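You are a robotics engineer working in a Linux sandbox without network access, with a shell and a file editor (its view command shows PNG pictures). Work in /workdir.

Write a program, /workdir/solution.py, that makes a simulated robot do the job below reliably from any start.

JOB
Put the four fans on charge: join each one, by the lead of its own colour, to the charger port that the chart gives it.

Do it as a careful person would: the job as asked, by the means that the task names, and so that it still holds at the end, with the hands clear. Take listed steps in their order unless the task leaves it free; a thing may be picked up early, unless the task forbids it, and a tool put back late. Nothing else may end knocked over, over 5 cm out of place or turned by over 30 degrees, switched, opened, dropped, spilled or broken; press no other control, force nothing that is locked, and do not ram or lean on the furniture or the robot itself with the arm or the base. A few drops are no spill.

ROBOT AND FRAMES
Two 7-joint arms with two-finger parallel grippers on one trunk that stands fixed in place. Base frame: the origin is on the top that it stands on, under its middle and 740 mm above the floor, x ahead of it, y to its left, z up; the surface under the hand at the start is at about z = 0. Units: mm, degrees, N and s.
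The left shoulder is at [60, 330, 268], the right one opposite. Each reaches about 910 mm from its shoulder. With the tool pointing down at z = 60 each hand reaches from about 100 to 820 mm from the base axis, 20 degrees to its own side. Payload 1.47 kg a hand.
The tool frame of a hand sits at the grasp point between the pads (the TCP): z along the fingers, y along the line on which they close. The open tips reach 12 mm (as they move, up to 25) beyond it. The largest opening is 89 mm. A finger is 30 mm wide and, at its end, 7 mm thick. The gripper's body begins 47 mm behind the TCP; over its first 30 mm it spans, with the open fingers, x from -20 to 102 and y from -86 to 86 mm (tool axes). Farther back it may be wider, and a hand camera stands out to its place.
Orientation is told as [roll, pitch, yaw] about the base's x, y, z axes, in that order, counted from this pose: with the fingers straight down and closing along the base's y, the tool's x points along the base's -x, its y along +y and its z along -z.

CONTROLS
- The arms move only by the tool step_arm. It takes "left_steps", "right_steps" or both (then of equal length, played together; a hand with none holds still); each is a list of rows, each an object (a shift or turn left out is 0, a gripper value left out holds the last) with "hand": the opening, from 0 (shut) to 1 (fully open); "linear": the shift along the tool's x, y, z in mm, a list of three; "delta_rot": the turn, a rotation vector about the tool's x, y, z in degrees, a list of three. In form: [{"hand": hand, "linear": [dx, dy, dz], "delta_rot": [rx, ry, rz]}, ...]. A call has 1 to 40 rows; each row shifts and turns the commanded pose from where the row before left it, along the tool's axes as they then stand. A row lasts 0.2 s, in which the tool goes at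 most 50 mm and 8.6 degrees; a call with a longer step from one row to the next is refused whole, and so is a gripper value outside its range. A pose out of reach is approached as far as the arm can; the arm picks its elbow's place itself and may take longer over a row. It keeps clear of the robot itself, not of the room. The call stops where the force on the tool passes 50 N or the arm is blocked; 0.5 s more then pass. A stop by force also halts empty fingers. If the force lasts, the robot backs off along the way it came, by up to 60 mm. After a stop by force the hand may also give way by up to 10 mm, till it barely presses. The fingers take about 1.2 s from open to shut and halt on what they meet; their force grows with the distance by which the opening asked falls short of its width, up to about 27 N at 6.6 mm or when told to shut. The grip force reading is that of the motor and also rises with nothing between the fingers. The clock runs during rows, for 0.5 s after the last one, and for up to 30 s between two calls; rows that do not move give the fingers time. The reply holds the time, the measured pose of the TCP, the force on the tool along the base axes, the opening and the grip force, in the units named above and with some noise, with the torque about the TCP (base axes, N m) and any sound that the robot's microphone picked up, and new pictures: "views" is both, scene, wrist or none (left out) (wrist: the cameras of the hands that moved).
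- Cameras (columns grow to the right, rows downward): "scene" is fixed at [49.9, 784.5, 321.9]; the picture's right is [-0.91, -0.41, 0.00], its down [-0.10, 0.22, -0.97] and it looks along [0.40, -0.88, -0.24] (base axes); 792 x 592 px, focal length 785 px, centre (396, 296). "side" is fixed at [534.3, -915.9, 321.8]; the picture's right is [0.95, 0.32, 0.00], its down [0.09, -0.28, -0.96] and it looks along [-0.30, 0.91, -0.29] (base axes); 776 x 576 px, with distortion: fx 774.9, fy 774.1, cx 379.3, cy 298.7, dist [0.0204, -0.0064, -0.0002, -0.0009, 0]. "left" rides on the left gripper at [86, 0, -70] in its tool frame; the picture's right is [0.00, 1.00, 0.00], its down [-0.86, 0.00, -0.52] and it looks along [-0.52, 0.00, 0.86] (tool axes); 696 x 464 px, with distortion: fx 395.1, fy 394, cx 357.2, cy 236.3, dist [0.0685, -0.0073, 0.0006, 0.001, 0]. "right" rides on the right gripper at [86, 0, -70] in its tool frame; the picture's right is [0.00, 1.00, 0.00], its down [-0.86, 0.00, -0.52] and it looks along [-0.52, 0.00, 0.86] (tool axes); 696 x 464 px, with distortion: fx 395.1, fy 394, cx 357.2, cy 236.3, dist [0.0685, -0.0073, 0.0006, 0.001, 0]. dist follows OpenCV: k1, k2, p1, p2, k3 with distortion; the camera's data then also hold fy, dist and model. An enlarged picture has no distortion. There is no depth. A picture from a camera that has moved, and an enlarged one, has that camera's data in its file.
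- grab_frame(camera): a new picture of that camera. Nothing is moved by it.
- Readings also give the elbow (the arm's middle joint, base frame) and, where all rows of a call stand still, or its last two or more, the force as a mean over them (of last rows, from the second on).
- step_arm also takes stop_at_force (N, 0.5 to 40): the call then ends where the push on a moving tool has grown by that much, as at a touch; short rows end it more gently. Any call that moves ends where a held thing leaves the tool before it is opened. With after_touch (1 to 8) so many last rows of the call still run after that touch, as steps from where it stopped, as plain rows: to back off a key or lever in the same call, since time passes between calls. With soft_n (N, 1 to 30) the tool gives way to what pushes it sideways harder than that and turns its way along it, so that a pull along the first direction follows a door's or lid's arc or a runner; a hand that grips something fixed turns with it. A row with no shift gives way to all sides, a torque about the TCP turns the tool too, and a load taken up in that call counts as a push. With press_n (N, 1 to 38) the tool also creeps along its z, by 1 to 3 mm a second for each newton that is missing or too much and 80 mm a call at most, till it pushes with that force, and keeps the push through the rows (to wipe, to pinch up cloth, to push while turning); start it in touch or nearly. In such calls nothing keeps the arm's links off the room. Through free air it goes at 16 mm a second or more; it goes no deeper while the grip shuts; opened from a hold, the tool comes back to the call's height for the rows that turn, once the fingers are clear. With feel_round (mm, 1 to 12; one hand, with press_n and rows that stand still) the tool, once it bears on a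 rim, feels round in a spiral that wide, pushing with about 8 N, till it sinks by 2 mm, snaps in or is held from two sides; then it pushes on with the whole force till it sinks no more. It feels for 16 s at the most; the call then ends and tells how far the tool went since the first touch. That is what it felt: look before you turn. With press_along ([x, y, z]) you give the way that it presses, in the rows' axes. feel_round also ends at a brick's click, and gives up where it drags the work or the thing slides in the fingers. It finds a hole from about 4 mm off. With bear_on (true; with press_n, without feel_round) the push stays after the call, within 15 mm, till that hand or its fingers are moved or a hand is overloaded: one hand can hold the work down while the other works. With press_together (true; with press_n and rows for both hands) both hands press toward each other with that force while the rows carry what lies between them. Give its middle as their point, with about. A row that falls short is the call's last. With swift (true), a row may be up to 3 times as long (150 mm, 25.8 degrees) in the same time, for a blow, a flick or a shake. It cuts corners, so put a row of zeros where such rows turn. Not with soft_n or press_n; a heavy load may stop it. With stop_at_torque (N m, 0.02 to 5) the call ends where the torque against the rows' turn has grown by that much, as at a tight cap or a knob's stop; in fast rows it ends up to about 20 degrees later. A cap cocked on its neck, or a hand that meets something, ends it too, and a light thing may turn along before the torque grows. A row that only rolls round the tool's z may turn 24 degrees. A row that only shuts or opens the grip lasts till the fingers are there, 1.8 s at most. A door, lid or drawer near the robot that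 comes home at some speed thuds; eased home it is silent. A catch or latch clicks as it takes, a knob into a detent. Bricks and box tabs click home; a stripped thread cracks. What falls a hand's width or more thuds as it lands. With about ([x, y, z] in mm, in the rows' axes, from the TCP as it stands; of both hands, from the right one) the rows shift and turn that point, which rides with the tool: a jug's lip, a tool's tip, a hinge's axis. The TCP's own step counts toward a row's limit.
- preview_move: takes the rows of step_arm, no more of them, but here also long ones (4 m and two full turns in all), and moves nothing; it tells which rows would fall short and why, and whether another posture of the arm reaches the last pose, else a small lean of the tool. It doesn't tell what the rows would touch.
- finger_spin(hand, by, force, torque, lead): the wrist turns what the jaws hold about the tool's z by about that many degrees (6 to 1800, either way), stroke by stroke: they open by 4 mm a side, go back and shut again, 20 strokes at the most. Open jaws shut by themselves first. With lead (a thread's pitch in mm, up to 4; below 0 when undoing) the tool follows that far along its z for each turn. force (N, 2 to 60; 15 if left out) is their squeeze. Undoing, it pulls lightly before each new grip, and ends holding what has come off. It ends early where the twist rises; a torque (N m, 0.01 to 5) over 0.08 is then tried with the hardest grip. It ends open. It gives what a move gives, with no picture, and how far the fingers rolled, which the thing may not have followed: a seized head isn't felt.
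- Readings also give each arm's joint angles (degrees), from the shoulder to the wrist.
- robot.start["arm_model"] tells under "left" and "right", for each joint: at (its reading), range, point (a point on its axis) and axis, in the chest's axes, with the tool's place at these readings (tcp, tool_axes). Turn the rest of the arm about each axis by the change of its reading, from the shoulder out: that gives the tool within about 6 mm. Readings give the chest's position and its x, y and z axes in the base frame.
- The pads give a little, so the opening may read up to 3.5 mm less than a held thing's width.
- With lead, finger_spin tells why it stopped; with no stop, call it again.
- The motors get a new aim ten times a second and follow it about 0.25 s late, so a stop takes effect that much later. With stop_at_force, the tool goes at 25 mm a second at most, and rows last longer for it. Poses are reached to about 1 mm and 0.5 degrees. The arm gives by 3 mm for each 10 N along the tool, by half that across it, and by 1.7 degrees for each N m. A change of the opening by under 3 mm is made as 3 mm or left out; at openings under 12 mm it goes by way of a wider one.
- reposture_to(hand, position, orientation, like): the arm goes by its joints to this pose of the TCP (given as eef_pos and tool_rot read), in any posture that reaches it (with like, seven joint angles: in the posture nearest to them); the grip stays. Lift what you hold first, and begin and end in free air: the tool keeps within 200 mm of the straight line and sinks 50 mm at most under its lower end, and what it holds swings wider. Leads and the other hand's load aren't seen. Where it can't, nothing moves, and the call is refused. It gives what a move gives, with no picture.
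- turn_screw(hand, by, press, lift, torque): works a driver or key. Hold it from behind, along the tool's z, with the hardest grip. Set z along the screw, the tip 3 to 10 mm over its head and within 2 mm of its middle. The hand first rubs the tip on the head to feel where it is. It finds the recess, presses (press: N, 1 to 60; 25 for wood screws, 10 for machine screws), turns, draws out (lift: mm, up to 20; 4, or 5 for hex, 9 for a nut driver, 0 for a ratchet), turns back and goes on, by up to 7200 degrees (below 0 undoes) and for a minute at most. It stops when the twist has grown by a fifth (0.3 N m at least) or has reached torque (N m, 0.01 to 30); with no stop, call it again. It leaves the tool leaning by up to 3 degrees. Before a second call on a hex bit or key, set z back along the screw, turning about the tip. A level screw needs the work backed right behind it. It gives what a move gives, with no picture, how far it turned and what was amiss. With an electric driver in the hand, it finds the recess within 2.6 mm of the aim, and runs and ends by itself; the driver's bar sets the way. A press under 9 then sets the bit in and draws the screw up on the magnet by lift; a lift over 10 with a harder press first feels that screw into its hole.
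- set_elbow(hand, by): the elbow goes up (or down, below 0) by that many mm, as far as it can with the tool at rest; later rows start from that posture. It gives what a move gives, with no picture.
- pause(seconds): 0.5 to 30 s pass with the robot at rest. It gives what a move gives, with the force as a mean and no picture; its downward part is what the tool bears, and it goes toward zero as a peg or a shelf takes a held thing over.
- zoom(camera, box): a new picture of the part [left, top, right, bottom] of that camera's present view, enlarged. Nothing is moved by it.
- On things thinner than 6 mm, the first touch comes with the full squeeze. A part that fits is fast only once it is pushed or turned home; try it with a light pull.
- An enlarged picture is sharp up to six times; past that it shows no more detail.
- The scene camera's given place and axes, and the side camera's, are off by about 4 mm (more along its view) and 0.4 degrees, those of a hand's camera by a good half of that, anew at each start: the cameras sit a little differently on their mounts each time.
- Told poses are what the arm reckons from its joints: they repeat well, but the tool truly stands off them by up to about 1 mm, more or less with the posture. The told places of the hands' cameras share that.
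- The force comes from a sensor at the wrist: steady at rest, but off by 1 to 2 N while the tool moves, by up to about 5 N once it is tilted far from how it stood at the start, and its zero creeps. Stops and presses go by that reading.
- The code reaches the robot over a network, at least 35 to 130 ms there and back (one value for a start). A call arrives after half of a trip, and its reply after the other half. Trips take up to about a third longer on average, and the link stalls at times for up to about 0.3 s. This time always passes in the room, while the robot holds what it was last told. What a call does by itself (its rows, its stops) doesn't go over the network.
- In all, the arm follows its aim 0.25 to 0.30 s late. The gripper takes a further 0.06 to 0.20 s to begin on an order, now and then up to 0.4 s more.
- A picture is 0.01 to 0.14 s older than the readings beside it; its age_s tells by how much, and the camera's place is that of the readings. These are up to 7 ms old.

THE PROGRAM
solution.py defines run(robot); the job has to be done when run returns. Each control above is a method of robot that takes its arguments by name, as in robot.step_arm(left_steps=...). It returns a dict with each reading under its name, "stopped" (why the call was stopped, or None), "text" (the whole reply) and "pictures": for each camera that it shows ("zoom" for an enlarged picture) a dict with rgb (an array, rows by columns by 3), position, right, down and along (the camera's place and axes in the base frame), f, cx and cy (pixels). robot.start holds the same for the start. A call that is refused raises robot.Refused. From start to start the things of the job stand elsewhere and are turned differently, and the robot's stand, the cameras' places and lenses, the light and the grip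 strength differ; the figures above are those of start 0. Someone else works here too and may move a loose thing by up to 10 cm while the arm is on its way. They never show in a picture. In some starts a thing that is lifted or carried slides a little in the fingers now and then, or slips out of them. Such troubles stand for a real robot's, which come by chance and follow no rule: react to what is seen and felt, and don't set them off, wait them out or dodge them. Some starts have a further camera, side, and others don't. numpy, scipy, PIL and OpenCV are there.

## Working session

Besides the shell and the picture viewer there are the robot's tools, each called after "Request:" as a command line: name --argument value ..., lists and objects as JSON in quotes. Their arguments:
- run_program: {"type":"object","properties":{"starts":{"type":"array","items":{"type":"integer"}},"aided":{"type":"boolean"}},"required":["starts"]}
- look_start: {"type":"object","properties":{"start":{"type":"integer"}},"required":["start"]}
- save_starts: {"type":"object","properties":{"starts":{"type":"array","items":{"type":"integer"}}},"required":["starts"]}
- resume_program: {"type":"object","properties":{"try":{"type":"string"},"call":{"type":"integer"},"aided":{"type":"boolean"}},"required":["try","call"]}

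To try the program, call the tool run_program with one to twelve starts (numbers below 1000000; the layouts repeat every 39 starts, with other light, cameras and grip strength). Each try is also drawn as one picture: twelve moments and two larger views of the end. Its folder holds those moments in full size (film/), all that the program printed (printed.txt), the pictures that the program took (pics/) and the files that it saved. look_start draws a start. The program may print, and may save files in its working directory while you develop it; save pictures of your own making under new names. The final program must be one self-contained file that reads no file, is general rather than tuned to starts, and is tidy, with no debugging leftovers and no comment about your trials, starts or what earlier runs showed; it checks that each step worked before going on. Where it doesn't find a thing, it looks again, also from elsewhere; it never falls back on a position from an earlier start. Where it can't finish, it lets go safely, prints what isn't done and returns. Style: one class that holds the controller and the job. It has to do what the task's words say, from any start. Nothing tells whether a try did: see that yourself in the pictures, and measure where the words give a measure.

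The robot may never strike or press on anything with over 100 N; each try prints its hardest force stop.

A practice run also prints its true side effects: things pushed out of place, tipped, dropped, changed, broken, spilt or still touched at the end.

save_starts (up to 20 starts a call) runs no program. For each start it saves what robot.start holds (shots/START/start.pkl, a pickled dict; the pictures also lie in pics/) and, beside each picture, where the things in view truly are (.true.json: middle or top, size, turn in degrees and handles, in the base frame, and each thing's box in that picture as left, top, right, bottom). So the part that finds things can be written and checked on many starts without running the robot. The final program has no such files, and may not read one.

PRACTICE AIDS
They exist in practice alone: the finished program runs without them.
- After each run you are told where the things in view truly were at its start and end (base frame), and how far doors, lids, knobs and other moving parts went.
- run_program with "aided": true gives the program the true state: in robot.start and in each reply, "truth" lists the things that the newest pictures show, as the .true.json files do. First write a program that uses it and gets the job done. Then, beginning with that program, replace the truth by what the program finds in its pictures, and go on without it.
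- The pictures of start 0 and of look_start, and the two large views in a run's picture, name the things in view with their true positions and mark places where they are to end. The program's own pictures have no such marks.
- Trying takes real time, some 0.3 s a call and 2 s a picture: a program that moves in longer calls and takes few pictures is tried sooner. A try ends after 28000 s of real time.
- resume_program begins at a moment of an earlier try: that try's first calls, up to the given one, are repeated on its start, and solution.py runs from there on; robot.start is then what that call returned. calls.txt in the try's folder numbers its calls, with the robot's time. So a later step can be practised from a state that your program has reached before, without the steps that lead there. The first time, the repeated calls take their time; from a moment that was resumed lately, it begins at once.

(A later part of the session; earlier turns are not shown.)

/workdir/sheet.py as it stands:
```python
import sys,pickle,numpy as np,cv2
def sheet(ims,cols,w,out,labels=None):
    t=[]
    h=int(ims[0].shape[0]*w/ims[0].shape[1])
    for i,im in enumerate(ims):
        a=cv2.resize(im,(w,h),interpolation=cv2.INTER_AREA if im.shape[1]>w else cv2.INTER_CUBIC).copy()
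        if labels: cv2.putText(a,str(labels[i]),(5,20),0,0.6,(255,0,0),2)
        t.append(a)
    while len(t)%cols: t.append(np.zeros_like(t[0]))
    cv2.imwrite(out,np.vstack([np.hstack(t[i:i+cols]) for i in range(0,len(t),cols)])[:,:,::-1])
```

```bash
cd /workdir; ls runs | tail -12; ls runs/034_start328; tail -40 runs/034_start328/log.txt
```

```text
033_start218
033_start224
034_start30
034_start31
034_start32
034_start328
034_start33
034_start34
034_start35
034_start36
034_start37
034_start38
calls.txt
film
film.png
log.txt
pics
printed.txt
solution.py
      pic 1213 left cam [128.228, 14.73, 431.085] [[-0.000355, 0.939494, 0.342566], [0.999998, 0.00101, -0.001736], [-0.001977, 0.342565, -0.939492]]
      pic 1215 left cam [128.328, 14.73, 431.085] [[-0.000355, 0.939494, 0.342566], [0.999998, 0.00101, -0.001736], [-0.001977, 0.342565, -0.939492]]
   inspect ('blue', 'large') False
      pic 1217 left cam [128.328, 14.73, 431.085] [[-0.000355, 0.939494, 0.342566], [0.999998, 0.00101, -0.001736], [-0.001977, 0.342565, -0.939492]]
   inspect ('blue', 'small') False
      pic 1219 left cam [128.328, 14.73, 431.085] [[-0.000355, 0.939494, 0.342566], [0.999998, 0.00101, -0.001736], [-0.001977, 0.342565, -0.939492]]
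   inspect ('pink', 'large') False
      pic 1221 left cam [128.328, 14.73, 431.085] [[-0.000355, 0.939494, 0.342566], [0.999998, 0.00101, -0.001736], [-0.001977, 0.342565, -0.939492]]
   inspect ('pink', 'small') False
      pic 1223 left cam [128.328, 14.73, 431.085] [[-0.000355, 0.939494, 0.342566], [0.999998, 0.00101, -0.001736], [-0.001977, 0.342565, -0.939492]]
   inspect ('teal', 'large') False
      pic 1225 left cam [128.328, 14.73, 431.085] [[-0.000355, 0.939494, 0.342566], [0.999998, 0.00101, -0.001736], [-0.001977, 0.342565, -0.939492]]
   inspect ('teal', 'small') False
      pic 1227 left cam [128.328, 14.73, 431.085] [[-0.000355, 0.939494, 0.342566], [0.999998, 0.00101, -0.001736], [-0.001977, 0.342565, -0.939492]]
   inspect ('yellow', 'large') False
      pic 1229 left cam [128.328, 14.73, 431.085] [[-0.000355, 0.939494, 0.342566], [0.999998, 0.00101, -0.001736], [-0.001977, 0.342565, -0.939492]]
   inspect ('yellow', 'small') False
      at 1230 left 2061.1 [255. 278. 347.] [  45.  -45.  -21.  130.   -7.  106. -106.] 1.0 [0.5 0.5 0. ]
      at 1231 left 2063.2 [300. 500. 350.] [ 19. -47. -33. 127. -24.  94. -97.] 0.0 [ 0.2  0.5 -0.1]
      at 1232 right 2066.8 [ 235. -243.  346.] [ 56. -48. -21. 132.  -6. 105. -49.] 2.0 [ 0.  -1.   0.1]
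      at 1233 right 2068.9 [ 200. -108.  345.] [  75.  -38.  -17.  129.   -1.   93. -118.] 1.0 [-0.3 -0.6  0.3]
      pic 1235 right cam [128.623, -105.721, 430.872] [[-0.003026, 0.940128, 0.340807], [0.999994, 0.00343, -0.000585], [-0.001719, 0.340803, -0.940133]]
      pic 1237 right cam [128.623, -105.721, 430.872] [[-0.003026, 0.940128, 0.340807], [0.999994, 0.00343, -0.000585], [-0.001719, 0.340803, -0.940133]]
   inspect ('blue', 'large') False
      pic 1239 right cam [128.623, -105.721, 430.872] [[-0.003026, 0.940128, 0.340807], [0.999994, 0.00343, -0.000585], [-0.001719, 0.340803, -0.940133]]
   inspect ('blue', 'small') False
      pic 1241 right cam [128.623, -105.721, 430.872] [[-0.003026, 0.940128, 0.340807], [0.999994, 0.00343, -0.000585], [-0.001719, 0.340803, -0.940133]]
   inspect ('pink', 'large') False
      pic 1243 right cam [128.623, -105.721, 430.872] [[-0.003026, 0.940128, 0.340807], [0.999994, 0.00343, -0.000585], [-0.001719, 0.340803, -0.940133]]
   inspect ('pink', 'small') False
      pic 1245 right cam [128.623, -105.721, 430.872] [[-0.003026, 0.940128, 0.340807], [0.999994, 0.00343, -0.000585], [-0.001719, 0.340803, -0.940133]]
   inspect ('teal', 'large') False
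      pic 1247 right cam [128.523, -105.721, 430.872] [[-0.003026, 0.940128, 0.340807], [0.999994, 0.00343, -0.000585], [-0.001719, 0.340803, -0.940133]]
   inspect ('teal', 'small') False
      pic 1249 right cam [128.623, -105.721, 430.872] [[-0.003026, 0.940128, 0.340807], [0.999994, 0.00343, -0.000585], [-0.001719, 0.340803, -0.940133]]
   inspect ('yellow', 'large') False
      pic 1251 right cam [128.623, -105.721, 430.872] [[-0.003026, 0.940128, 0.340807], [0.999994, 0.00343, -0.000585], [-0.001719, 0.340803, -0.940133]]
   inspect ('yellow', 'small') False
      at 1252 right 2083.5 [ 265. -363.  348.] [  37.  -51.  -27.  130.  -15.  106. -103.] 0.0 [-0.5 -0.6  0.3]
      at 1253 right 2084.6 [ 300. -500.  350.] [ 22. -49. -35. 127. -26.  96. -95.] 1.0 [-0.2 -0.6  0.3]
```

```bash
cd /workdir; grep -nE "^==|pushed|pressed|SETBACK|depth|SNAP" runs/034_start328/log.txt | tail -70; cat runs/034_start328/printed.txt
```

```text
50:== ('pink', 'small') 49 72.3 13.31
106:      feed 1.0 [ 1.16  0.2  -0.11] [ 0.9  0.1 11.4] SNAP
108:   pushed [0. 0.] True 0.65 1.5 16.1 -6.61 [-0.64  0.6   0.49] 0.3
109:   depth -0.64 {'left': np.float64(-0.3830155338691616), 'right': 0.0}
110:== ('pink', 'large') 126 182.2 23.69
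160:      feed 1.0 [0.47 0.28 0.13] [ 0.9 -0.7  7.9] SNAP
162:   pushed [ 0.   -0.38] True -0.97 1.83 14.2 -8.87 [0.37 0.48 0.13] 1.3
163:   depth 0.37 {'left': np.float64(0.06807812078445447), 'right': 0.0}
164:== ('yellow', 'small') 189 261.8 28.72
219:      feed 1.0 [-0.28  0.61 -1.49] [-0.1 -1.4  9.2] SNAP
221:   pushed [0. 0.] True -0.99 1.21 14.9 -7.99 [-0.58 -0.59 -0.99] 0.3
222:   depth 0.58 {'left': np.float64(0.06807812078445447), 'right': np.float64(0.3497646329987526)}
223:== ('yellow', 'large') 264 362.4 38.19
246:SETBACK ('yellow', 'large') no hand can take it where it lies
247:== ('yellow', 'large') 298 439.6 69.65
276:SETBACK ('yellow', 'large') no hand can take it where it lies
277:== ('yellow', 'large') 336 509.4 88.19
307:SETBACK ('yellow', 'large') no hand can take it where it lies
308:== ('yellow', 'large') 374 584.2 104.46
416:SETBACK ('yellow', 'large') no hand can take it where it lies
417:== ('teal', 'small') 501 888.3 233.2
468:   pushed [0.   0.07] False 0.13 0.22 7.8 -0.09 [0.11 0.35 9.31] -0.2
479:   pushed [0.   1.27] False -0.24 0.09 8.0 -0.29 [1.01 0.45 9.51] -0.1
489:   pushed [ 0.   -1.13] False -0.22 0.17 7.3 -0.39 [-1.29  0.45  9.51] 0.1
504:      feed 1.0 [2.01 0.45 0.11] [ 0.2 -1.5  9.8] SNAP
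507:   pushed [0.   2.47] True 0.7 1.65 13.9 -6.39 [1.21 1.05 0.41] 0.3
508:   depth 1.21 {'left': np.float64(0.7534291906852202), 'right': np.float64(0.3497646329987526)}
509:== ('teal', 'large') 634 1088.2 248.08
584:      feed 1.0 [ 0.15  0.56 -0.31] [ 0.4 -0.9  9.6] SNAP
586:   pushed [0.   0.75] True -1.23 1.75 14.7 -9.31 [-0.15  0.56 -0.21] -0.2
587:   depth -0.16 {'left': np.float64(0.20712950124891794), 'right': np.float64(0.3497646329987526)}
588:== ('blue', 'small') 753 1276.5 258.53
635:   pushed [0.   0.35] False -0.54 0.18 9.1 -0.8 [0.8  0.69 9.  ] 0.1
648:      feed 1.0 [ 0.9   0.19 -0.5 ] [ 1.3 -1.6  8. ] SNAP
650:   pushed [0.   1.55] True -0.45 1.38 12.8 -7.0 [-0.7  -0.71 -0.4 ] 0.3
651:   depth -0.7 {'left': np.float64(0.20712950124891794), 'right': np.float64(-0.28137071130839986)}
652:== ('blue', 'large') 843 1392.5 263.99
699:      feed 1.0 [-0.71 -0.44  0.49] [0.9 1.1 7.9] SNAP
702:   pushed [ 0.   -0.28] True -1.08 2.03 13.7 -8.51 [-1.01 -0.44  0.69] -0.4
703:   depth -1.0 {'left': np.float64(0.20712950124891794), 'right': np.float64(-0.7096675939134804)}
704:== ('yellow', 'large') 910 1483.5 268.93
735:SETBACK ('yellow', 'large') no hand can take it where it lies
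736:== ('yellow', 'large') 947 1548.1 287.18
820:SETBACK ('yellow', 'large') it was not found
821:== ('yellow', 'large') 1079 1748.5 321.08
938:      feed 1.0 [-0.79  0.71  0.74] [-1.8  0.2 17.2] SNAP
943:   pushed [ 0.   -0.71] True -1.38 1.72 17.2 -8.26 [-1.09  0.51  1.84] -1.1
944:   depth -1.08 {'left': np.float64(0.20712950124891794), 'right': np.float64(-0.9299228391583692)}
All four fans are on charge.
[('yl', ['no hand can take it where it lies', 'no hand can take it where it lies', 'no hand can take it where it lies', 'no hand can take it where it lies', 'no hand can take it where it lies', 'it was not found'])]
```

View /workdir/runs/034_start328/film.png

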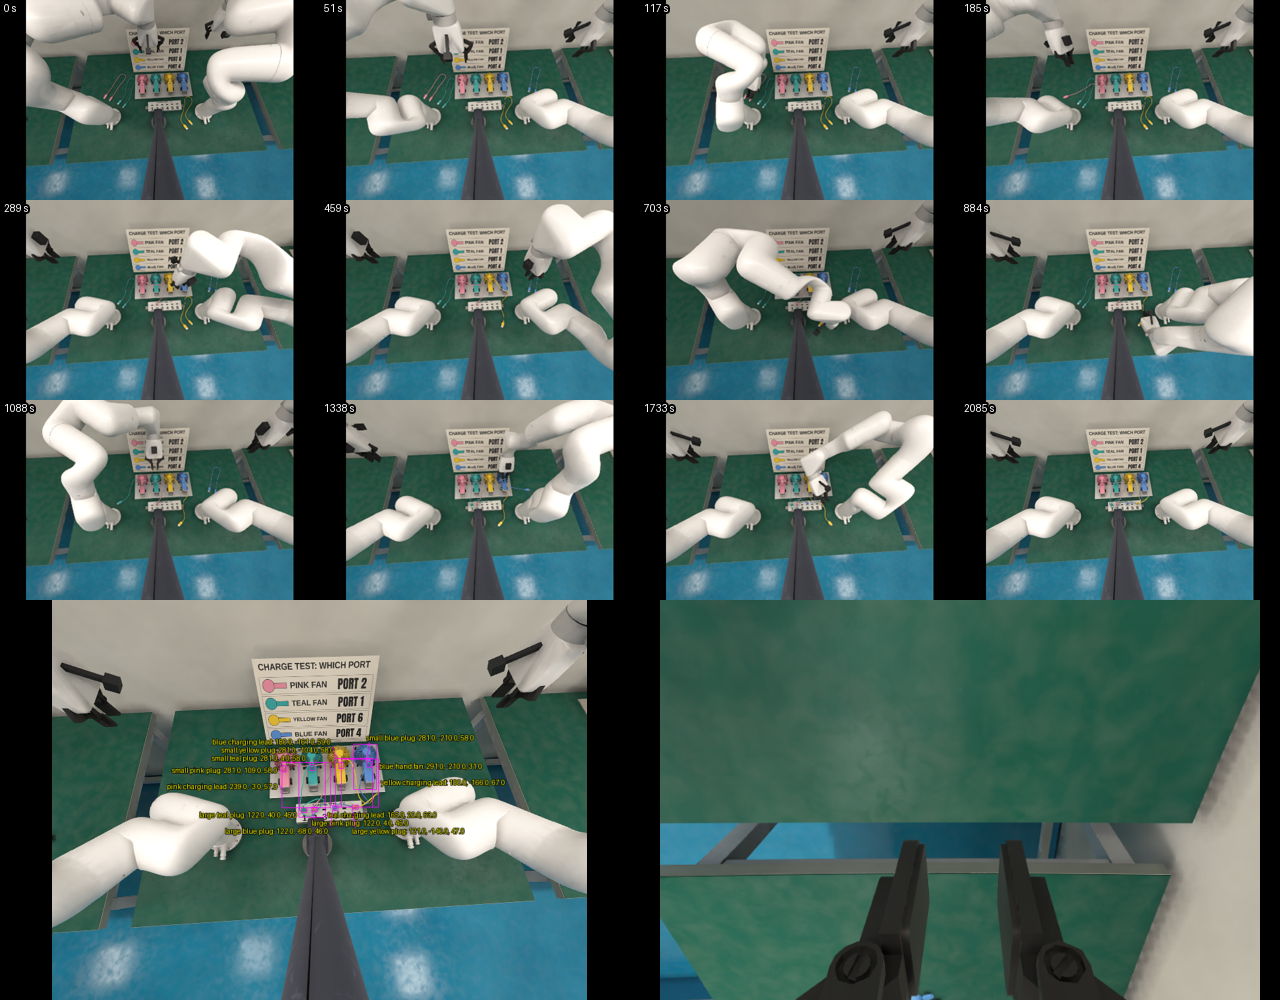

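```bash
cd /workdir; sed -n 905,950p runs/034_start328/log.txt | cut -c1-200; cat pk.py; ls runs/034_start328/pics | tail -30
```

```text
      at 1161 right 1964.4 [  33. -192.  119.] [143. -49. -99. 155.  -6.  84. -73.] 0.0 [-0.5 -1.3 -0.2]
   refused right [  91. -164.  147.] [ 141.   29. -108.  153.   41.  107.  -44.] it found no way there; nothing moved
      at 1163 right 1974.9 [  91. -164.  147.] [ 141.   29. -108.  153.   41.  107.  -44.] 55.0 [-0.1 -1.5 -0.6]
   refused right [ 143. -140.  173.] [ 139.   92. -123.  149.   53.  133.  -19.] it found no way there; nothing moved
      at 1166 right 1993.9 [ 143. -140.  173.] [ 139.   92. -123.  149.   53.  133.  -19.] 134.0 [ 0.1 -1.2  0.1]
      pic 1169 right cam [250.826, -141.648, 195.147] [[-0.005372, -0.525034, -0.851064], [-0.999951, 0.009847, 0.000237], [0.008256, 0.851024, -0.525062]]
   slot (array([ 122.65, -140.12,   30.  ]), np.float64(-0.1), np.float32(0.78), np.float64(1.0)) False
      pic 1172 right cam [250.936, -142.134, 125.509] [[0.003106, -0.532503, -0.846422], [-0.99993, 0.007998, -0.008701], [0.011403, 0.84639, -0.532441]]
   slot (array([ 122.46, -140.14,   30.  ]), np.float64(-0.2), np.float32(0.78), np.float64(1.0)) False
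   socket [ 122.79 -140.13   30.21] False
      pic 1175 right cam [251.324, -141.416, 125.349] [[-0.006319, -0.525011, -0.851072], [-0.999932, 0.011665, 0.000228], [0.009808, 0.851015, -0.525049]]
   tight [ 0.    0.1  -0.01] 0.65 None
      pic 1178 right cam [251.024, -142.616, 100.849] [[-0.006319, -0.525011, -0.851072], [-0.999932, 0.011665, 0.000228], [0.009808, 0.851015, -0.525049]]
      own set() False
   push [ 0.   -0.71] [-1.09  0.01 14.24]
      feed 2.0 [-0.99  0.11 12.24] [ 0.   0.  -0.1] 
      feed 2.0 [-1.09 -0.19 10.34] [ 0.1 -0.2  0.1] 
      feed 1.0 [-0.99 -0.09  9.34] [ 0.  -0.2  0.1] 
      feed 1.0 [-0.79  0.21  8.34] [ 1.2 -0.2  0.7] 
      feed 1.0 [-0.69  0.21  7.74] [ 0.3 -0.6  1.7] 
      feed 1.0 [-0.69  0.11  7.24] [-0.1 -0.6  2.9] 
      feed 1.0 [-0.59  0.31  6.64] [-0.3 -0.9  4.2] 
      feed 1.0 [-0.59  0.41  6.24] [-0.6 -1.2  5.5] 
      feed 1.0 [-0.49  0.21  5.64] [-2.   0.9  8.1] 
      feed 1.0 [-0.79  0.51  4.94] [ 0.9 -1.6  7.2] 
      feed 1.0 [-0.59  0.31  4.54] [-1.9  0.6  8.8] 
      feed 1.0 [-0.59  0.51  4.24] [-2.5  0.2 10.7] 
      feed 1.0 [-0.59  0.41  3.74] [-2.   0.9 12.9] 
      feed 1.0 [-0.59  0.31  3.64] [-2.2  0.7 14.3] 
      feed 1.0 [-0.69  0.41  2.04] [-2.3  0.7 13. ] 
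      feed 1.0 [-0.79  0.41  2.04] [-0.4 -0.6 14.5] 
      feed 1.0 [-0.59  0.21  0.84] [-2.6  0.8 15.1] 
      # 1199 step_arm ['heard: snap'] None
      feed 1.0 [-0.79  0.71  0.74] [-1.8  0.2 17.2] SNAP
      feed -4.0 [-1.09  0.51  1.14] [1.6 1.2 4.6] 
      feed -1.38 [-0.99  0.51  1.44] [0.1 2.8 2.1] 
      feed -1.0 [-0.99  0.61  1.44] [1.4 1.8 2.4] 
      feed -1.0 [-1.09  0.51  1.84] [ 2.3  1.9 -1.1] 
   pushed [ 0.   -0.71] True -1.38 1.72 17.2 -8.26 [-1.09  0.51  1.84] -1.1
   depth -1.08 {'left': np.float64(0.20712950124891794), 'right': np.float64(-0.9299228391583692)}
      at 1207 right 2042.0 [ 225. -302.  318.] [ 47. -58. -30. 139.  -7. 106.  67.] 1.0 [-0.3 -0.9  0. ]
      at 1208 right 2043.4 [ 280. -446.  361.] [ 25. -54. -31. 128. -19. 101.  79.] 2.0 [-0.2 -0.6  0. ]
      at 1209 right 2044.3 [ 300. -500.  350.] [ 21. -48. -34. 127. -25.  95.  84.] 1.0 [ 0.1 -0.4  0.2]
      at 1210 left 2046.7 [247. 237. 346.] [  53.  -43.  -20.  129.   -4.  105. -107.] 1.0 [ 0.1  0.6 -0.4]
      at 1211 left 2048.0 [201.  15. 343.] [  79.  -23.  -16.  119.    4.   87. -116.] 2.0 [-0.2  0.5 -0.2]
      pic 1213 left cam [128.228, 14.73, 431.085] [[-0.000355, 0.939494, 0.342566], [0.999998, 0.00101, -0.001736], [-0.001977, 0.342565, -0.939492]]
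# pk.py RUN_startS KEY(e.g. ps) COLS W [first] [count]: pictures taken during attempts at that plug, with the log line after each
import sys,re,glob,cv2
from sheet import sheet
d='runs/'+sys.argv[1]; want=sys.argv[2]; first=int(sys.argv[5]) if len(sys.argv)>5 else 0; count=int(sys.argv[6]) if len(sys.argv)>6 else 12
fs=[f for f in sorted(glob.glob(d+'/pics/*.png'),key=lambda f:int(f.split('/')[-1].split('_')[0])) if not f.split('/')[-1].startswith('000')]
L=open(d+'/log.txt').read().split('\n'); k=0; key=''; out=[]
for i,l in enumerate(L):
    if l.startswith('=='): key=''.join(x[0] for x in re.findall(r"'(\w+)'",l))
    if l.startswith('      pic'):
        if key==want and k<len(fs): out.append((fs[k],(L[i+1].split() or [''])[0]))
        k+=1
print(len(out)); out=out[first:first+count]
sheet([cv2.imread(f)[:,:,::-1] for f,_ in out],int(sys.argv[3]),int(sys.argv[4]),'v/o.png',[f"{first+j} {f.split('/')[-1][:3]} {t}" for j,(f,t) in enumerate(out)])
858_zoom.json
858_zoom.png
861_zoom.json
861_zoom.png
878_zoom.json
878_zoom.png
915_right.json
915_right.png
921_zoom.json
921_zoom.png
925_zoom.json
925_zoom.png
938_zoom.json
938_zoom.png
943_zoom.json
943_zoom.png
946_zoom.json
946_zoom.png
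949_zoom.json
949_zoom.png
954_zoom.json
954_zoom.png
984_right.json
984_right.png
987_right.json
987_right.png
990_right.json
990_right.png
993_right.json
993_right.png
```

```bash
cd /workdir; sed -n 1,700p solution.py
```

```text
"""Puts four hand fans on charge, each by the lead of its colour, at the port that the chart names.

The hand cameras find the fans, the charger, the chart and the plugs. A plug is pinched by its
sides with the hand aslant, turned nose down, measured in the fingers against its socket and
pushed home until it snaps. Lengths are in mm, forces in N; angles are in radians unless named
otherwise.
"""
from collections import Counter
from contextlib import suppress
from itertools import compress, islice, permutations, product
from types import SimpleNamespace as Record

import cv2
import numpy as np
from scipy.ndimage import gaussian_filter1d
from scipy.optimize import least_squares
from scipy.sparse.csgraph import dijkstra
from scipy.spatial import ConvexHull, cKDTree
from scipy.spatial.transform import Rotation

HANDS = ("left", "right")
SIDE = {"left": 1, "right": -1}
UP = np.array([0.0, 0.0, 1.0])
FINGERS_DOWN = np.diag([-1.0, 1.0, -1.0])

# For each colour: its range of hue (degrees), its least saturation, and the weights of red, green
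# and blue that make it stand out from the bench and from grey things.
COLOURS = {"pink": Record(hue=(310, 365), saturation=0.17, weights=(1.0, -1.0, 0.0)),
           "teal": Record(hue=(176, 192), saturation=0.33, weights=(-1.0, 0.0, 1.0)),
           "yellow": Record(hue=(34, 68), saturation=0.33, weights=(0.5, 0.5, -1.0)),
           "blue": Record(hue=(207, 235), saturation=0.28, weights=(0.0, -1.0, 1.0))}

# A plug's frame lies in the middle of its body's front face: x towards the nose, and z upwards as
# it lay on the bench, flat or on its side. "slot" is the breadth and length of its socket.
PLUGS = {"large": Record(width=17.0, nose=9.0, slot=(5.6, 13.3)),
         "small": Record(width=13.0, nose=6.5, slot=(5.0, 10.9))}
BODY_LENGTH, BODY_THICKNESS, BODY_ROUNDING, BOOT_LENGTH, CORD_THICKNESS = 28.0, 9.0, 2.0, 10.0, 3.5
ABOUT_FACE = Record(place=np.array([-BODY_LENGTH, 0, 0]), axes=np.diag([-1.0, -1.0, 1.0]))
PORT_COUNT, PORT_PITCH, CHARGER_TOP = 6, 36.0, 30.0
CHARGER_HALF, PORT_OFFSET = (36.0, 120.0), 10.0
FAN_TOP, FAN_HEAD_OFFSET, FAN_HEAD_RADIUS, HANDLE_LENGTH, HANDLE_HALF_WIDTH = 42.2, 56.0, 46.0, 65.0, 17.5
# The chart leans back; its rows are counted up from its foot, their icons left of its middle.
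CHART_LEAN, CHART_HALF_WIDTH, CHART_LENGTH = np.radians(31.0), 211.0, 310.0
CHART_ROWS, ICON_OFFSET, DIGIT_HEIGHT = (51.5, 110.5, 170.0, 229.0), 166.0, 34.0
DIGITS = {1: "...### ###### ###### ..#### ..#### ..#### ..#### ..#### ..#### ..####",
          2: ".####. ###### ##..## ##..## ...### ..###. ..##.. .##... ###### ######",
          3: ".####. ###### ##..## ....## ..###. ..#### ....## ##..## ###### .####.",
          4: "..###. ..###. .####. .####. .#.##. ##.##. ###### ###### ...##. ...##.",
          5: "###### ###### ##.... #####. ###### ....## ....## ##..## ###### .####.",
          6: ".####. ###### ##..## ##.... #####. ###### ##..## ##..## ###### .####."}

PATCH_STEP = 0.15
GLARE_TINT = 0.2

FULL_OPENING = 88.8
FINGER_HALF_WIDTH, FINGER_TIP, PAD_GIVE = 15.0, 25.0, 3.2
# The edges of the open finger at +y that its hand's camera sees against the background.
FINGER_EDGES = np.array([[(-14.1, 44.64, -10), (-14.1, 44.64, 8)], [(-11, 44.64, 11.02), (12, 44.64, 11.02)],
                         [(15, 47.5, 11.31), (15, 51.5, 11.31)], [(15, 52.57, 10), (15, 52.57, -1)],
                         [(12, 55.67, -8), (12, 55.67, -22)]])
# How far the fingers slant down to a lying plug, and how high the hand hovers over its work.
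SEATING_TILTS, CARRYING_TILTS = np.radians([27.0, 32.0, 38.0, 45.0]), np.radians([60.0, 90.0, 35.0, 20.0])
TOPPLING_ROLL = np.radians(35.0)
PICK_HOVER, SOCKET_HOVER, NOSE_HOVER, WITHDRAWAL = 70.0, 110.0, 6.0, 55.0
# How far behind a plug's front face the fingers stay, and how far back they may bear at the most.
FRONT_LEFT_FREE, REARMOST_GRIP = 3.5, 23.0
# How far a plug may be taken from the socket of its other end, with its lead still slack.
SLACK_REACH = 330.0
# How far a lead arches up and out from the socket that it is plugged into.
ARCH_HEIGHT, ARCH_RADIUS = 100.0, 55.0
# The robot keeps a hand this far from the axis of its arm's column, and by a margin more from the other's.
COLUMN_KEEP_OUT, OTHER_ARM_MARGIN = 84.0, 20.0
# Where a slot is felt for: aside, and along the direction that the camera measures worst.
PROBES = np.array([(0, 0), (0, 1.2), (0, -1.2), (0, 2.4), (0, -2.4), (1.1, 0.6), (-1.1, -0.6),
                   (1.1, -0.6), (-1.1, 0.6), (0, 3.6), (0, -3.6)])
PROBING_FORCE, SEATING_FORCE = 7.0, 21.0
# A plug that rises by more than this as the push is eased has something under it, and is not home.
MOST_REBOUND = 1.3
MOST_ATTEMPTS, MOST_SWEEPS = 16, 3
# The costs of a plan up to which it counts as easy, and from which on it is hardly to be carried out.
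EASY_COST, HARD_COST = 2.2, 9.0
EASY_POSTURE = np.radians([60.0, 0.0, -40.0, 125.0, 0.0, 80.0])
NO_POSTURES = np.empty((0, 7)), np.empty(0)


# ---------------------------------------------------------------------------------------------
# Geometry

def unit(vector):
    vector = np.asarray(vector, float)
    return vector / np.linalg.norm(vector, axis=-1, keepdims=True)


def level(angle):
    """The level unit vector at this angle from the base's x."""
    return np.array([np.cos(angle), np.sin(angle), 0.0])


def frame(x, z):
    """The axes (as columns) with this x and with z as near as can be to the given one."""
    x = unit(x)
    y = unit(np.cross(z, x))
    return np.stack([x, y, np.cross(x, y)], 1)


def upright(heading):
    return frame(level(heading), UP)


def heading_of(vector):
    return np.arctan2(vector[1], vector[0])


def turn(vector):
    return Rotation.from_rotvec(vector).as_matrix()


def turn_between(first, second):
    """The rotation vector, in the first frame's axes, that takes it to the second."""
    return Rotation.from_matrix(first.T @ second).as_rotvec()


def compose(outer, inner):
    """The pose inner, given in the frame of the pose outer, in the frame that outer is given in."""
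    return changed(inner, place=outer.place + outer.axes @ inner.place, axes=outer.axes @ inner.axes)


def inverted(pose):
    return Record(place=-pose.place @ pose.axes, axes=pose.axes.T)


def changed(record, **fields):
    return Record(**{**vars(record), **fields})


def prism(middle, half, axes=None, rounding=0.0):
    """An obstacle: a box whose outline in x and y is grown by the rounding."""
    return np.concatenate([middle, half, [rounding], (np.eye(3) if axes is None else axes).ravel()])


def distance_to(prisms, points):
    """The signed distance from each point to the nearest prism."""
    nearest = np.full(points.shape[:-1], np.inf)
    for solid in prisms:
        gap = np.abs((points - solid[:3]) @ solid[7:].reshape(3, 3)) - solid[3:6]
        flat = (np.hypot(np.maximum(gap[..., 0], 0), np.maximum(gap[..., 1], 0))
                + np.minimum(np.maximum(gap[..., 0], gap[..., 1]), 0) - solid[6])
        nearest = np.minimum(nearest, np.hypot(np.maximum(flat, 0), np.maximum(gap[..., 2], 0))
                             + np.minimum(np.maximum(flat, gap[..., 2]), 0))
    return nearest


# ---------------------------------------------------------------------------------------------
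# The arm

def arm_chain(model, chest, chest_axes):
    """The joints of one arm in the base frame."""
    axes = unit(np.array(model["axis"]) @ chest_axes)
    cross = np.array([np.cross(np.eye(3), axis) for axis in axes])
    tool = np.array(model["tool_axes"]) @ chest_axes
    low, high = np.radians(model["range"]).T
    return Record(zero=np.radians(model["at"]), low=low, high=high, axes=axes, cross=cross,
                  points=np.array(model["point"]) @ chest_axes + chest,
                  tcp=np.array(model["tcp"]) @ chest_axes + chest, tool=frame(tool[0], tool[2]))


def forward(chain, joints):
    """The TCP, the tool's axes, the joints' places and their axes, for any number of postures."""
    change = joints - chain.zero
    spin = np.broadcast_to(np.eye(3), joints.shape[:-1] + (3, 3))
    shift = np.zeros(joints.shape[:-1] + (3,))
    points, axes = [], []
    for i, cross in enumerate(chain.cross):
        points.append(spin @ chain.points[i] + shift)
        axes.append(spin @ chain.axes[i])
        angle = change[..., i, None, None]
        spin = spin @ (np.eye(3) + np.sin(angle) * cross + (1 - np.cos(angle)) * (cross @ cross))
        shift = points[-1] - spin @ chain.points[i]
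    return spin @ chain.tcp + shift, spin @ chain.tool, np.stack(points, -2), np.stack(axes, -2)


def inverse(chain, joints, position, tool=None, rounds=25):
    """Moves each posture to the pose (to the position alone without tool); tells which arrived.

    The last joint is left free to pass its range.
    """
    for remaining in range(rounds, -1, -1):
        tcp, now, points, axes = forward(chain, joints)
        error = (position - tcp) / 300
        jacobian = np.cross(axes, tcp[:, None] - points) / 300
        if tool is not None:
            twist = Rotation.from_matrix(tool @ now.swapaxes(1, 2)).as_rotvec()
            error, jacobian = np.hstack([error, twist]), np.concatenate([jacobian, axes], 2)
        arrived = np.linalg.norm(error, axis=1) < 1e-3
        if arrived.all() or not remaining:
            return joints, arrived
        damped = jacobian.swapaxes(1, 2) @ jacobian + 1e-3 * np.eye(error.shape[1])
        step = (jacobian @ np.linalg.solve(damped, error[..., None]))[..., 0]
        joints = joints + step * np.minimum(1, 0.5 / (np.abs(step).max(1, keepdims=True) + 1e-9))
        joints[:, :6] = np.clip(joints[:, :6], chain.low[:6], chain.high[:6])


def joint_margin(chain, joints):
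    return np.minimum(joints - chain.low, chain.high - joints).min(-1)


def hand_spheres(opening):
    """Spheres (x, y, z, radius in the tool's frame) that cover the hand, with a margin."""
    half = opening / 2
    paired = [(x, half + 3.5, z, 3.5) for x in (-11.5, 0, 11.5) for z in (21.5, 8, -6)]
    paired += [(0, half + 7, 11, 7), (0, half + 8, -4, 9), (0, half + 17, -22, 14),
               (0, half / 2 + 35, -40, 14), (6, 24, -62, 30), (4, 22, -95, 35), (1, 14, -130, 41),
               (-43, 9, -89, 19), (-43, 9, -109, 19)]
    single = [(93, 0, -81, 22), (72, 0, -97, 11), (52, 0, -110, 11),
              (0, 0, -170, 48), (0, 0, -210, 52), (0, 0, -250, 56)]
    return np.array(paired + [(x, -y, z, r) for x, y, z, r in paired] + single, float)


def arm_spheres(points):
    """The middles and radii of spheres that cover the forearm and the elbow."""
    elbow, wrist = points[..., 3, None, :], points[..., 5, None, :]
    share = np.array([0.0, 0.25, 0.5, 0.75, 1.0])[:, None]
    return wrist + share * (elbow - wrist), np.array([72.0, 68.0, 62.0, 75.0, 100.0])


def robot_solids(chains):
    """The robot's fixed parts: the mast between the arms and their columns."""
    lean = np.radians(15.0)
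    pole = np.array([-np.sin(lean), 0, np.cos(lean)])
    solids = [prism([0, 0, 21], [0, 0, 21], rounding=56), prism([0, 0, 65], [0, 0, 25], rounding=48),
              prism([-18, 0, 99], [96, 30, 12]),
              prism(np.array([-3, 0, 110]) + 400 * pole, [0, 0, 400], frame(np.cross([0, 1, 0], pole), pole), 24)]
    for chain in chains:
        x, y, z = chain.points[0]
        solids += [prism([x, y, 6], [0, 0, 6], rounding=64), prism([x - 65, y, 35], [30, 25, 25]),
                   prism([x, y, z / 2], [0, 0, z / 2], rounding=48),
                   prism([x, y, z - 5], [0, 0, 55], rounding=62)]
    return solids


# ---------------------------------------------------------------------------------------------
# Pictures

def as_view(picture):
    """A picture with its camera, as the robot tells it."""
    axes = frame(picture["right"], picture["along"])
    return Record(rgb=picture["rgb"].astype(np.float32) / 255, axes=axes,
                  place=np.array(picture["position"], float),
                  focal=np.array([picture["f"], picture.get("fy", picture["f"])]),
                  centre=np.array([picture["cx"], picture["cy"]]),
                  dist=np.array(picture.get("dist", np.zeros(5)), float))


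def project(view, points):
    local = (points - view.place) @ view.axes
    depth = np.maximum(local[..., 2], 1.0)
    x, y = np.clip(local[..., 0] / depth, -1.8, 1.8), np.clip(local[..., 1] / depth, -1.8, 1.8)
    k1, k2, p1, p2, k3 = view.dist
    square = x * x + y * y
    gain = 1 + square * (k1 + square * (k2 + square * k3))
    bent = np.stack([x * gain + 2 * p1 * x * y + p2 * (square + 2 * x * x),
                     y * gain + p1 * (square + 2 * y * y) + 2 * p2 * x * y], -1)
    return bent * view.focal + view.centre


def in_picture(view, pixels, border=0.0):
    size = np.array(view.rgb.shape[1::-1]) - 1
    return ((pixels >= border) & (pixels <= size - border)).all(-1)


def pixel_size(view, point):
    """How many mm a pixel covers at the point."""
    return max((point - view.place) @ view.axes[:, 2], 1.0) / view.focal[0]


def sample(image, pixels):
    """The image's values at a grid of pixels; zero outside."""
    pixels = pixels.astype(np.float32)
    return cv2.remap(image, pixels[..., 0], pixels[..., 1], cv2.INTER_LINEAR)


def grid(half, step):
    """The x of a grid's columns and the y of its rows, each as a grid."""
    return np.meshgrid(*(np.arange(-round(h / step), round(h / step) + 1) * step for h in half))


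def rectify(view, middle, axes, half, step):
    """The view laid flat on a plane, and its points: columns run along the axes' x, rows along y."""
    xs, ys = grid(half, step)
    points = middle + xs[..., None] * axes[:, 0] + ys[..., None] * axes[:, 1]
    blur = max(0.5 * step / pixel_size(view, middle), 0.6)
    return sample(cv2.GaussianBlur(view.rgb, (0, 0), blur), project(view, points)), points


def at_height(view, point, height):
    """Where the line of sight through the point has this height."""
    return view.place + (point - view.place) * (height - view.place[2]) / (point[..., 2:] - view.place[2])


def white_balance(images):
    """The gains that make the bright, nearly grey parts of the images grey."""
    pixels = np.concatenate([image.reshape(-1, 3) for image in images])
    top = pixels.max(1)
    grey = pixels[(top > 0.4) & (top < 0.97) & (pixels.min(1) > 0.8 * top)]
    return np.median(grey[:, 1:2] / grey, axis=0) if len(grey) > 500 else np.ones(3, np.float32)


def tint(rgb, colour):
    """How far each pixel leans to the colour; it is linear, so blurred edges keep their place."""
    return rgb @ np.float32(COLOURS[colour].weights)


def colour_mask(rgb, colour):
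    """Where the colour is, also in glare, which pales pink and turns blue towards cyan."""
    hue, saturation, value = cv2.split(cv2.cvtColor(rgb, cv2.COLOR_RGB2HSV))
    red, green, blue = cv2.split(rgb)
    low, high = COLOURS[colour].hue
    mask = ((hue - low) % 360 < high - low) & (saturation > COLOURS[colour].saturation) & (value > 0.15)
    if colour == "pink":
< truncated lines 320-410 >
...p.arange(count)[:, None] + 0.5) / count * (end - start))
        beside.append(points[-1] + 0.2 * unit(end - start))
    return np.vstack(points), np.vstack(beside)


# ---------------------------------------------------------------------------------------------
# Finding the things

def fitted_lens(lens):
    """The hand's camera where it truly sits, told by the open fingers in its picture; or None."""
    edges = (np.concatenate([FINGER_EDGES, FINGER_EDGES[:, ::-1] * [1, -1, 1]]) - lens.place) @ lens.axes
    outline = along_segments(edges[:, 0], edges[:, 1], 1.0)
    fit = fit_outline([lens], lambda rgb: -np.minimum(rgb.max(-1), 0.5), lambda eye: outline, lens.place, lens.axes,
                      [2, 2, 4, 0.0015, 0.0015, 0.002], [7, 3, 1, 0.5])
    back = lens.axes @ fit.axes.T
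    if fit.support < 0.55:
        return None
    return changed(lens, place=lens.place + back @ (lens.place - fit.place), axes=back @ lens.axes)


def slot_shade(rgb, socket):
    """What a slot lacks: colour on a fan, light on the charger."""
    return rgb.mean(-1) if socket.kind == "large" else np.maximum(tint(rgb, socket.colour), 0)


def fit_slot(view, slot):
    """The slot's exact pose from its outline, of which a lead may hide a part."""
    corners = np.array([(1, 1, 0), (1, -1, 0), (-1, -1, 0), (-1, 1, 0)]) * np.append(PLUGS[slot.kind].slot, 0) / 2
    outline = along_segments(corners, np.roll(corners, -1, 0), 0.4)
    fit = fit_outline([view], lambda rgb: -slot_shade(rgb, slot), lambda eye: outline, slot.place, slot.axes,
                      [1.5, 1.5, 1e-3, 1e-4, 1e-4, 0.02], [1.8, 1.0, 0.6])
    return changed(slot, **vars(fit))


def find_slot(view, socket, reach):
    """The socket's slot within the reach of where it is expected, or None."""
    half = np.array(PLUGS[socket.kind].slot) / 2
    step = float(np.clip(pixel_size(view, socket.place) / 2, 0.15, 0.3))
    flat, points = rectify(view, socket.place, socket.axes, half + reach + 3, step)
    shade = slot_shade(flat, socket)
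    shade = shade / max(np.percentile(shade, 60), 0.03)

    def mean_over(size, shift=(0, 0)):
        blurred = cv2.blur(shade, tuple(2 * int(length / 2 / step) + 1 for length in size))
        return np.roll(blurred, (int(round(shift[1] / step)), int(round(shift[0] / step))), (0, 1))

    sides = [mean_over((1.5, 2 * half[1] - 2), (sign * (half[0] + 1.3), 0)) for sign in (1, -1)]
    sides += [mean_over((2 * half[0] - 1, 1.5), (0, sign * (half[1] + 1.3))) for sign in (1, -1)]
    contrast = np.sort(sides, 0)[:3].mean(0) - mean_over(2 * half)
    contrast[np.linalg.norm(points - socket.place, axis=-1) > reach] = 0
    fits = []
    while contrast.max() > 0.08 and len(fits) < 4 and not any(fit.support > 0.85 for fit in fits):
        place = points[np.unravel_index(contrast.argmax(), contrast.shape)]
        fits.append(fit_slot(view, changed(socket, place=place)))
        fits[-1].contrast = contrast.max()  # DEBUG
        contrast[np.linalg.norm(points - place, axis=-1) < 3] = 0
    return max((fit for fit in fits if fit.support > 0.5), key=lambda fit: fit.support, default=None)


def slot_shows(view, socket):
    """Whether the socket is bare, or a part of its dark inside can be seen from above."""
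    step = 0.2
    flat, _ = rectify(view, socket.place, socket.axes, np.array(PLUGS[socket.kind].slot) / 2 - 0.5, step)
    light = np.percentile(rectify(view, socket.place, socket.axes, (15, 15), 0.5)[0].max(-1), 70)
    inside = (flat.min(-1) > 0.7 * flat.max(-1)) & (flat.max(-1) < light / 3)
    slot = find_slot(view, socket, 4)
    return inside.sum() * step ** 2 > 1.5 or bool(slot and slot.support > 0.85)


def landing_patch(view, socket, margin):
    """The view of where a lead would show if it lay under the plug's body, with a margin; and its points."""
    away = unit((socket.place - view.place) * [1, 1, 0])
    half = np.array([BODY_THICKNESS, PLUGS[socket.kind].width]) / 2 + 1 - 1.5 * np.abs(away @ socket.axes[:, :2])
    return rectify(view, socket.place + 1.5 * away, socket.axes, half + margin, PATCH_STEP)


def leads_on(view, socket):
    """The colours of the leads that lie where the plug has to come down, a fan's own colour aside.

    A lead that looks too thick hangs in the air, nearer to the camera.
    """
    pixels, size = project(view, landing_patch(view, socket, -0.5)[1]), pixel_size(view, socket.place)
    blurred, found = cv2.GaussianBlur(view.rgb, (0, 0), 1.5), set()
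    for colour in COLOURS:
        mask = np.uint8(colour_mask(blurred, colour))
        core = cv2.distanceTransform(mask, cv2.DIST_L2, 5) * size > 0.64 * CORD_THICKNESS
        thin = cv2.distanceTransform(np.uint8(~core), cv2.DIST_L2, 5) * size > CORD_THICKNESS
        if sample(np.float32(mask & thin), pixels).mean() > 0.08:
            found.add(colour)
    return found if socket.kind == "large" else found - {socket.colour}


def own_lead_on(view, socket):
    """Whether the edges of a lead of the fan's own colour show where the plug has to come down."""
    flat, _ = landing_patch(view, socket, 1.3)
    own = cv2.erode(np.uint8(colour_mask(flat, socket.colour)), disc(1.3 / PATCH_STEP), borderValue=0) > 0
    slope = np.hypot(*np.gradient(cv2.GaussianBlur(np.log(flat.mean(-1) + 0.02), (0, 0), 2.0), PATCH_STEP))
    return own.mean() > 0.02 and np.percentile(slope[own], 97) > 0.125


def meeting_point(sights, expected):
    """The point nearest to the lines of sight to a slot, at about the height where it is expected."""
    weights = [(np.eye(3) - np.outer(sight.ray, sight.ray)) * sight.support ** 4 for sight in sights]
    weights.append(0.04 * np.outer(UP, UP))
    places = [sight.place for sight in sights] + [expected]
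    return np.linalg.solve(sum(weights), sum(weight @ place for weight, place in zip(weights, places)))


def fan_covers(x, y):
    """A fan's footprint about its socket."""
    return (((x > -HANDLE_LENGTH) & (x < FAN_HEAD_OFFSET) & (np.abs(y) < HANDLE_HALF_WIDTH))
            | (np.hypot(x - FAN_HEAD_OFFSET, y) < FAN_HEAD_RADIUS))


def seen_middle(view, height):
    """The point of this height in the middle of the view."""
    return at_height(view, view.place + view.axes[:, 2], height)


def find_fan(view, colour):
    """The socket of the fan of this colour, or None."""
    flat, points = rectify(view, seen_middle(view, FAN_TOP), np.eye(3), (360, 360), 3.0)
    reach = FAN_HEAD_OFFSET + FAN_HEAD_RADIUS
    rough = match_shape(colour_mask(flat, colour), points, fan_covers, reach, 15, np.radians(np.arange(0, 360, 10)))
    flat, points = rectify(view, rough.place, np.eye(3), (135, 135), 1.2)
    fan = match_shape(colour_mask(flat, colour), points, fan_covers, reach, 8,
                      rough.heading + np.radians(np.arange(-7, 8)))
    if fan.score < 0.7:
        return None
    socket = Record(kind="small", colour=colour, place=fan.place, axes=upright(fan.heading))
    slot = find_slot(view, socket, 11)
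    return slot if slot and slot.support > 0.7 else socket


def find_ports(view):
    """The charger's sockets in the order of their numbers, or None.

    They are numbered from left to right as seen from the wider side of the row.
    """
    def covers(x, y):
        return (np.abs(x) < CHARGER_HALF[0]) & (np.abs(y) < CHARGER_HALF[1])

    flat, points = rectify(view, seen_middle(view, CHARGER_TOP), np.eye(3), (360, 360), 3.0)
    box = match_shape(white_mask(flat), points, covers, np.hypot(*CHARGER_HALF), 18, np.radians(np.arange(0, 180, 4)))
    along = ((PORT_COUNT - 1) / 2 - np.arange(PORT_COUNT)) * PORT_PITCH
    for heading in (box.heading, box.heading + np.pi):
        axes = upright(heading)
        slots = [find_slot(view, Record(kind="large", place=box.place + axes @ [PORT_OFFSET, y, 0], axes=axes), 11)
                 for y in along]
        places = np.array([slot.place if slot else box.place for slot in slots])
        good = np.array([slot is not None for slot in slots])
        while good.sum() >= PORT_COUNT - 2:
            slope, middle = np.polyfit(along[good], places[good], 1)
            row = middle + along[:, None] * slope
            misses = np.linalg.norm(places - row, axis=1) * good
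            if misses.max() < 1.0 and abs(np.linalg.norm(slope) - 1) < 0.03:
                axes = upright(heading_of(slope) - np.pi / 2)
                return [Record(kind="large", place=place, axes=axes) for place in row]
            good[misses.argmax()] = False
    return None


def chart_axes(heading):
    """The axes of a chart that leans back towards the heading: x to the right, y down its face."""
    up = level(heading) * np.sin(CHART_LEAN) + UP * np.cos(CHART_LEAN)
    right = np.cross(level(heading), UP)
    return np.stack([right, -up, np.cross(up, right)], 1)


def read_digit(ink):
    """The digit that the mask is most like, and how well they agree."""
    def blurred(mask):
        return cv2.GaussianBlur(cv2.resize(np.float32(mask), (18, 30), interpolation=cv2.INTER_AREA), (0, 0), 1.2).ravel()

    likeness = {digit: np.corrcoef(blurred(ink), blurred([[c == "#" for c in row] for row in rows.split()]))[0, 1]
                for digit, rows in DIGITS.items()}
    digit = max(likeness, key=likeness.get)
    return digit, likeness[digit]


def last_glyph(view, middle, axes):
    """The mask of the last large glyph in a row of the chart and its height over the row's middle."""
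    step = 0.6
    grey = rectify(view, middle + axes[:, 0] * 125, axes, (78, 26), step)[0].mean(-1)
    ink = grey < (np.percentile(grey, 8) + np.percentile(grey, 80)) / 2
    _, labels, stats, _ = cv2.connectedComponentsWithStats(ink.astype(np.uint8))
    glyphs = [(left, top, wide, tall, label) for label, (left, top, wide, tall, _) in enumerate(stats)
              if label and abs(tall * step - DIGIT_HEIGHT) < 5 and wide * step > 7 and 0 < top < len(ink) - tall]
    if len(glyphs) < 2 or max(glyphs)[2] * step > 0.8 * DIGIT_HEIGHT or max(glyphs)[0] * step < 95:
        return None
    left, top, wide, tall, label = max(glyphs)
    return labels[top:top + tall, left:left + wide] == label, (len(ink) / 2 - top - tall / 2) * step


def read_chart(view, foot, heading):
    """The chart near this foot and heading: its true ones and each colour's port; or None."""
    def icon_covers(x, y):
        return (np.hypot(x, y) < 20) | ((x > 0) & (x < 63) & (np.abs(y) < 8))

    axes = chart_axes(heading)
    for _ in range(3):
        flat, points = rectify(view, foot - axes[:, 1] * CHART_LENGTH / 2, axes, (380, 260), 1.5)
        icons = {colour: match_shape(colour_mask(flat, colour), points, icon_covers, 65, 6, [0]) for colour in COLOURS}
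        rows = dict(zip(sorted(icons, key=lambda colour: icons[colour].place[2]), CHART_ROWS))
        feet = np.array([at_height(view, icons[colour].place, row * np.cos(CHART_LEAN)) + axes[:, 1] * row
                         for colour, row in rows.items()])
        corner = np.median(feet, 0)
        foot = corner + axes[:, 0] * ICON_OFFSET
    if min(icon.score for icon in icons.values()) < 0.5 or np.abs(feet - corner).max() > 25:
        return None
    middle = corner - axes[:, 1] * np.mean(CHART_ROWS)
    readings = []
    for heading in heading + np.radians(np.arange(-24, 25, 1.5)):
        axes = chart_axes(heading)
        foot = middle + axes @ [ICON_OFFSET, np.mean(CHART_ROWS), 0]
        glyphs = [last_glyph(view, foot - axes[:, 1] * row, axes) for row in rows.values()]
        if None not in glyphs:
            ports, likeness = zip(*(read_digit(ink) for ink, _ in glyphs))
            if min(likeness) > 0.6 and len(set(ports)) == len(ports):
                readings.append(Record(foot=foot, heading=heading, ports=dict(zip(rows, ports)),
                                       misfit=np.abs([rise for _, rise in glyphs]).sum()))
    return min(readings, key=lambda reading: reading.misfit, default=None)


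def lying_plug(colour, kind, flat, middle, heading):
    """A plug that lies on the bench with the middle of its body over this point."""
    across, height = (PLUGS[kind].width, BODY_THICKNESS)[::1 if flat else -1]
    return Record(colour=colour, kind=kind, flat=flat, across=across, height=height, along=0.0, plug=None,
                  place=np.append(middle[:2], height / 2) + level(heading) * BODY_LENGTH / 2, axes=upright(heading))


def body_middle(plug):
    return plug.place - plug.axes[:, 0] * BODY_LENGTH / 2


def fit_plug(views, guess, spread, reaches, pale=False):
    """The plug's pose from the outline of its body, less the part behind its boot.

    A plug that is pale with glare stands out by its brightness alone, and so does its nose.
    """
    half = np.array([BODY_LENGTH, guess.across, guess.height]) / 2 - BODY_ROUNDING
    middle = np.array([-BODY_LENGTH / 2, 0, 0])
    corners = middle + half * (2 * np.array(list(np.ndindex(2, 2, 2))) - 1)
    around = np.array([(0, np.cos(a), np.sin(a)) for a in np.radians(np.arange(0, 360, 15))])

    def outline(eye):
        rims = np.vstack([corner + BODY_ROUNDING * around @ frame(corner - eye, [1, 0.01, 0.02]).T for corner in corners])
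        sight = frame(middle - eye, [1, 0.01, 0.02])
        flat = (rims - eye) @ sight
        hull = rims[ConvexHull(flat[:, 1:] / flat[:, :1]).vertices]
        points, beside = along_segments(hull, np.roll(hull, -1, 0), 0.8)
        clear = (points[:, 0] > BODY_ROUNDING - BODY_LENGTH) | (np.abs(points @ sight[:, 1]) > 4.3)
        if pale:
            clear &= (points[:, 0] < -BODY_ROUNDING) | (np.abs(points @ sight[:, 1]) > guess.across / 2 - 2)
        return points[clear], beside[clear]

    def signal(rgb):
        return rgb.min(-1) if pale else tint(rgb, guess.colour)

    return changed(guess, **vars(fit_outline(views, signal, outline, guess.place, guess.axes, spread, reaches)))


def in_glare(view, plug):
    """Whether the plug is so bright in the view that little of its colour is left."""
    pixels = project(view, plug.place - np.outer(np.arange(6.0, BODY_LENGTH - 5), plug.axes[:, 0]))
    rgb = np.median(sample(view.rgb, pixels[None])[0], 0)
    return rgb.max() > 0.96 * view.rgb.max() and tint(rgb, plug.colour) < GLARE_TINT


def turned_about(thing):
    """The lying thing with its ends exchanged."""
    return changed(thing, **vars(compose(thing, ABOUT_FACE)))


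def fit_lying(view, guess):
    """The pose of a plug that lies on the bench, from a guess that is a few mm off at most.

    Its boot has the lead's colour and its nose has not; that tells which way it points.
    """
    def fit(plug):
        return fit_plug([view], plug, [3, 3, 0.1, 0.005, 0.005, 0.1], [3.5, 1.8, 1.0], in_glare(view, plug))

    def tint_ahead(plug):
        xs, ys = grid((2, 1.5), 0.5)
        points = plug.place + (6 + xs[..., None]) * plug.axes[:, 0] + ys[..., None] * plug.axes[:, 1]
        return tint(sample(view.rgb, project(view, points)), plug.colour).mean()

    plug = fit(guess)
    return fit(turned_about(plug)) if tint_ahead(plug) > tint_ahead(turned_about(plug)) + 0.05 else plug
```

```bash
cd /workdir; ls runs/034_start328/pics | grep -E "^12[0-9][0-9]" | grep png; python - <<'E'
import cv2,glob
from sheet import sheet
d='runs/034_start328/pics/'
fs=sorted([f for f in glob.glob(d+'*.png') if f.split('/')[-1].split('_')[0].isdigit() and int(f.split('/')[-1].split('_')[0])>1190], key=lambda f:int(f.split('/')[-1].split('_')[0]))
print(fs)
sel=fs[-18:]
sheet([cv2.imread(f)[:,:,::-1] for f in sel],6,260,'v/o.png',[f.split('/')[-1][:9] for f in sel])
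E
```

```text
1228_zoom.png
1232_zoom.png
1245_zoom.png
1256_zoom.png
1259_zoom.png
1262_zoom.png
1265_zoom.png
['runs/034_start328/pics/1228_zoom.png', 'runs/034_start328/pics/1232_zoom.png', 'runs/034_start328/pics/1245_zoom.png', 'runs/034_start328/pics/1256_zoom.png', 'runs/034_start328/pics/1259_zoom.png', 'runs/034_start328/pics/1262_zoom.png', 'runs/034_start328/pics/1265_zoom.png', 'runs/034_start328/pics/1301_left.png', 'runs/034_start328/pics/1303_zoom.png', 'runs/034_start328/pics/1305_zoom.png', 'runs/034_start328/pics/1307_zoom.png', 'runs/034_start328/pics/1309_zoom.png', 'runs/034_start328/pics/1311_zoom.png', 'runs/034_start328/pics/1313_zoom.png', 'runs/034_start328/pics/1315_zoom.png', 'runs/034_start328/pics/1317_zoom.png', 'runs/034_start328/pics/1323_right.png', 'runs/034_start328/pics/1325_zoom.png', 'runs/034_start328/pics/1327_zoom.png', 'runs/034_start328/pics/1329_zoom.png', 'runs/034_start328/pics/1331_zoom.png', 'runs/034_start328/pics/1333_zoom.png', 'runs/034_start328/pics/1335_zoom.png', 'runs/034_start328/pics/1337_zoom.png', 'runs/034_start328/pics/1339_zoom.png']
```

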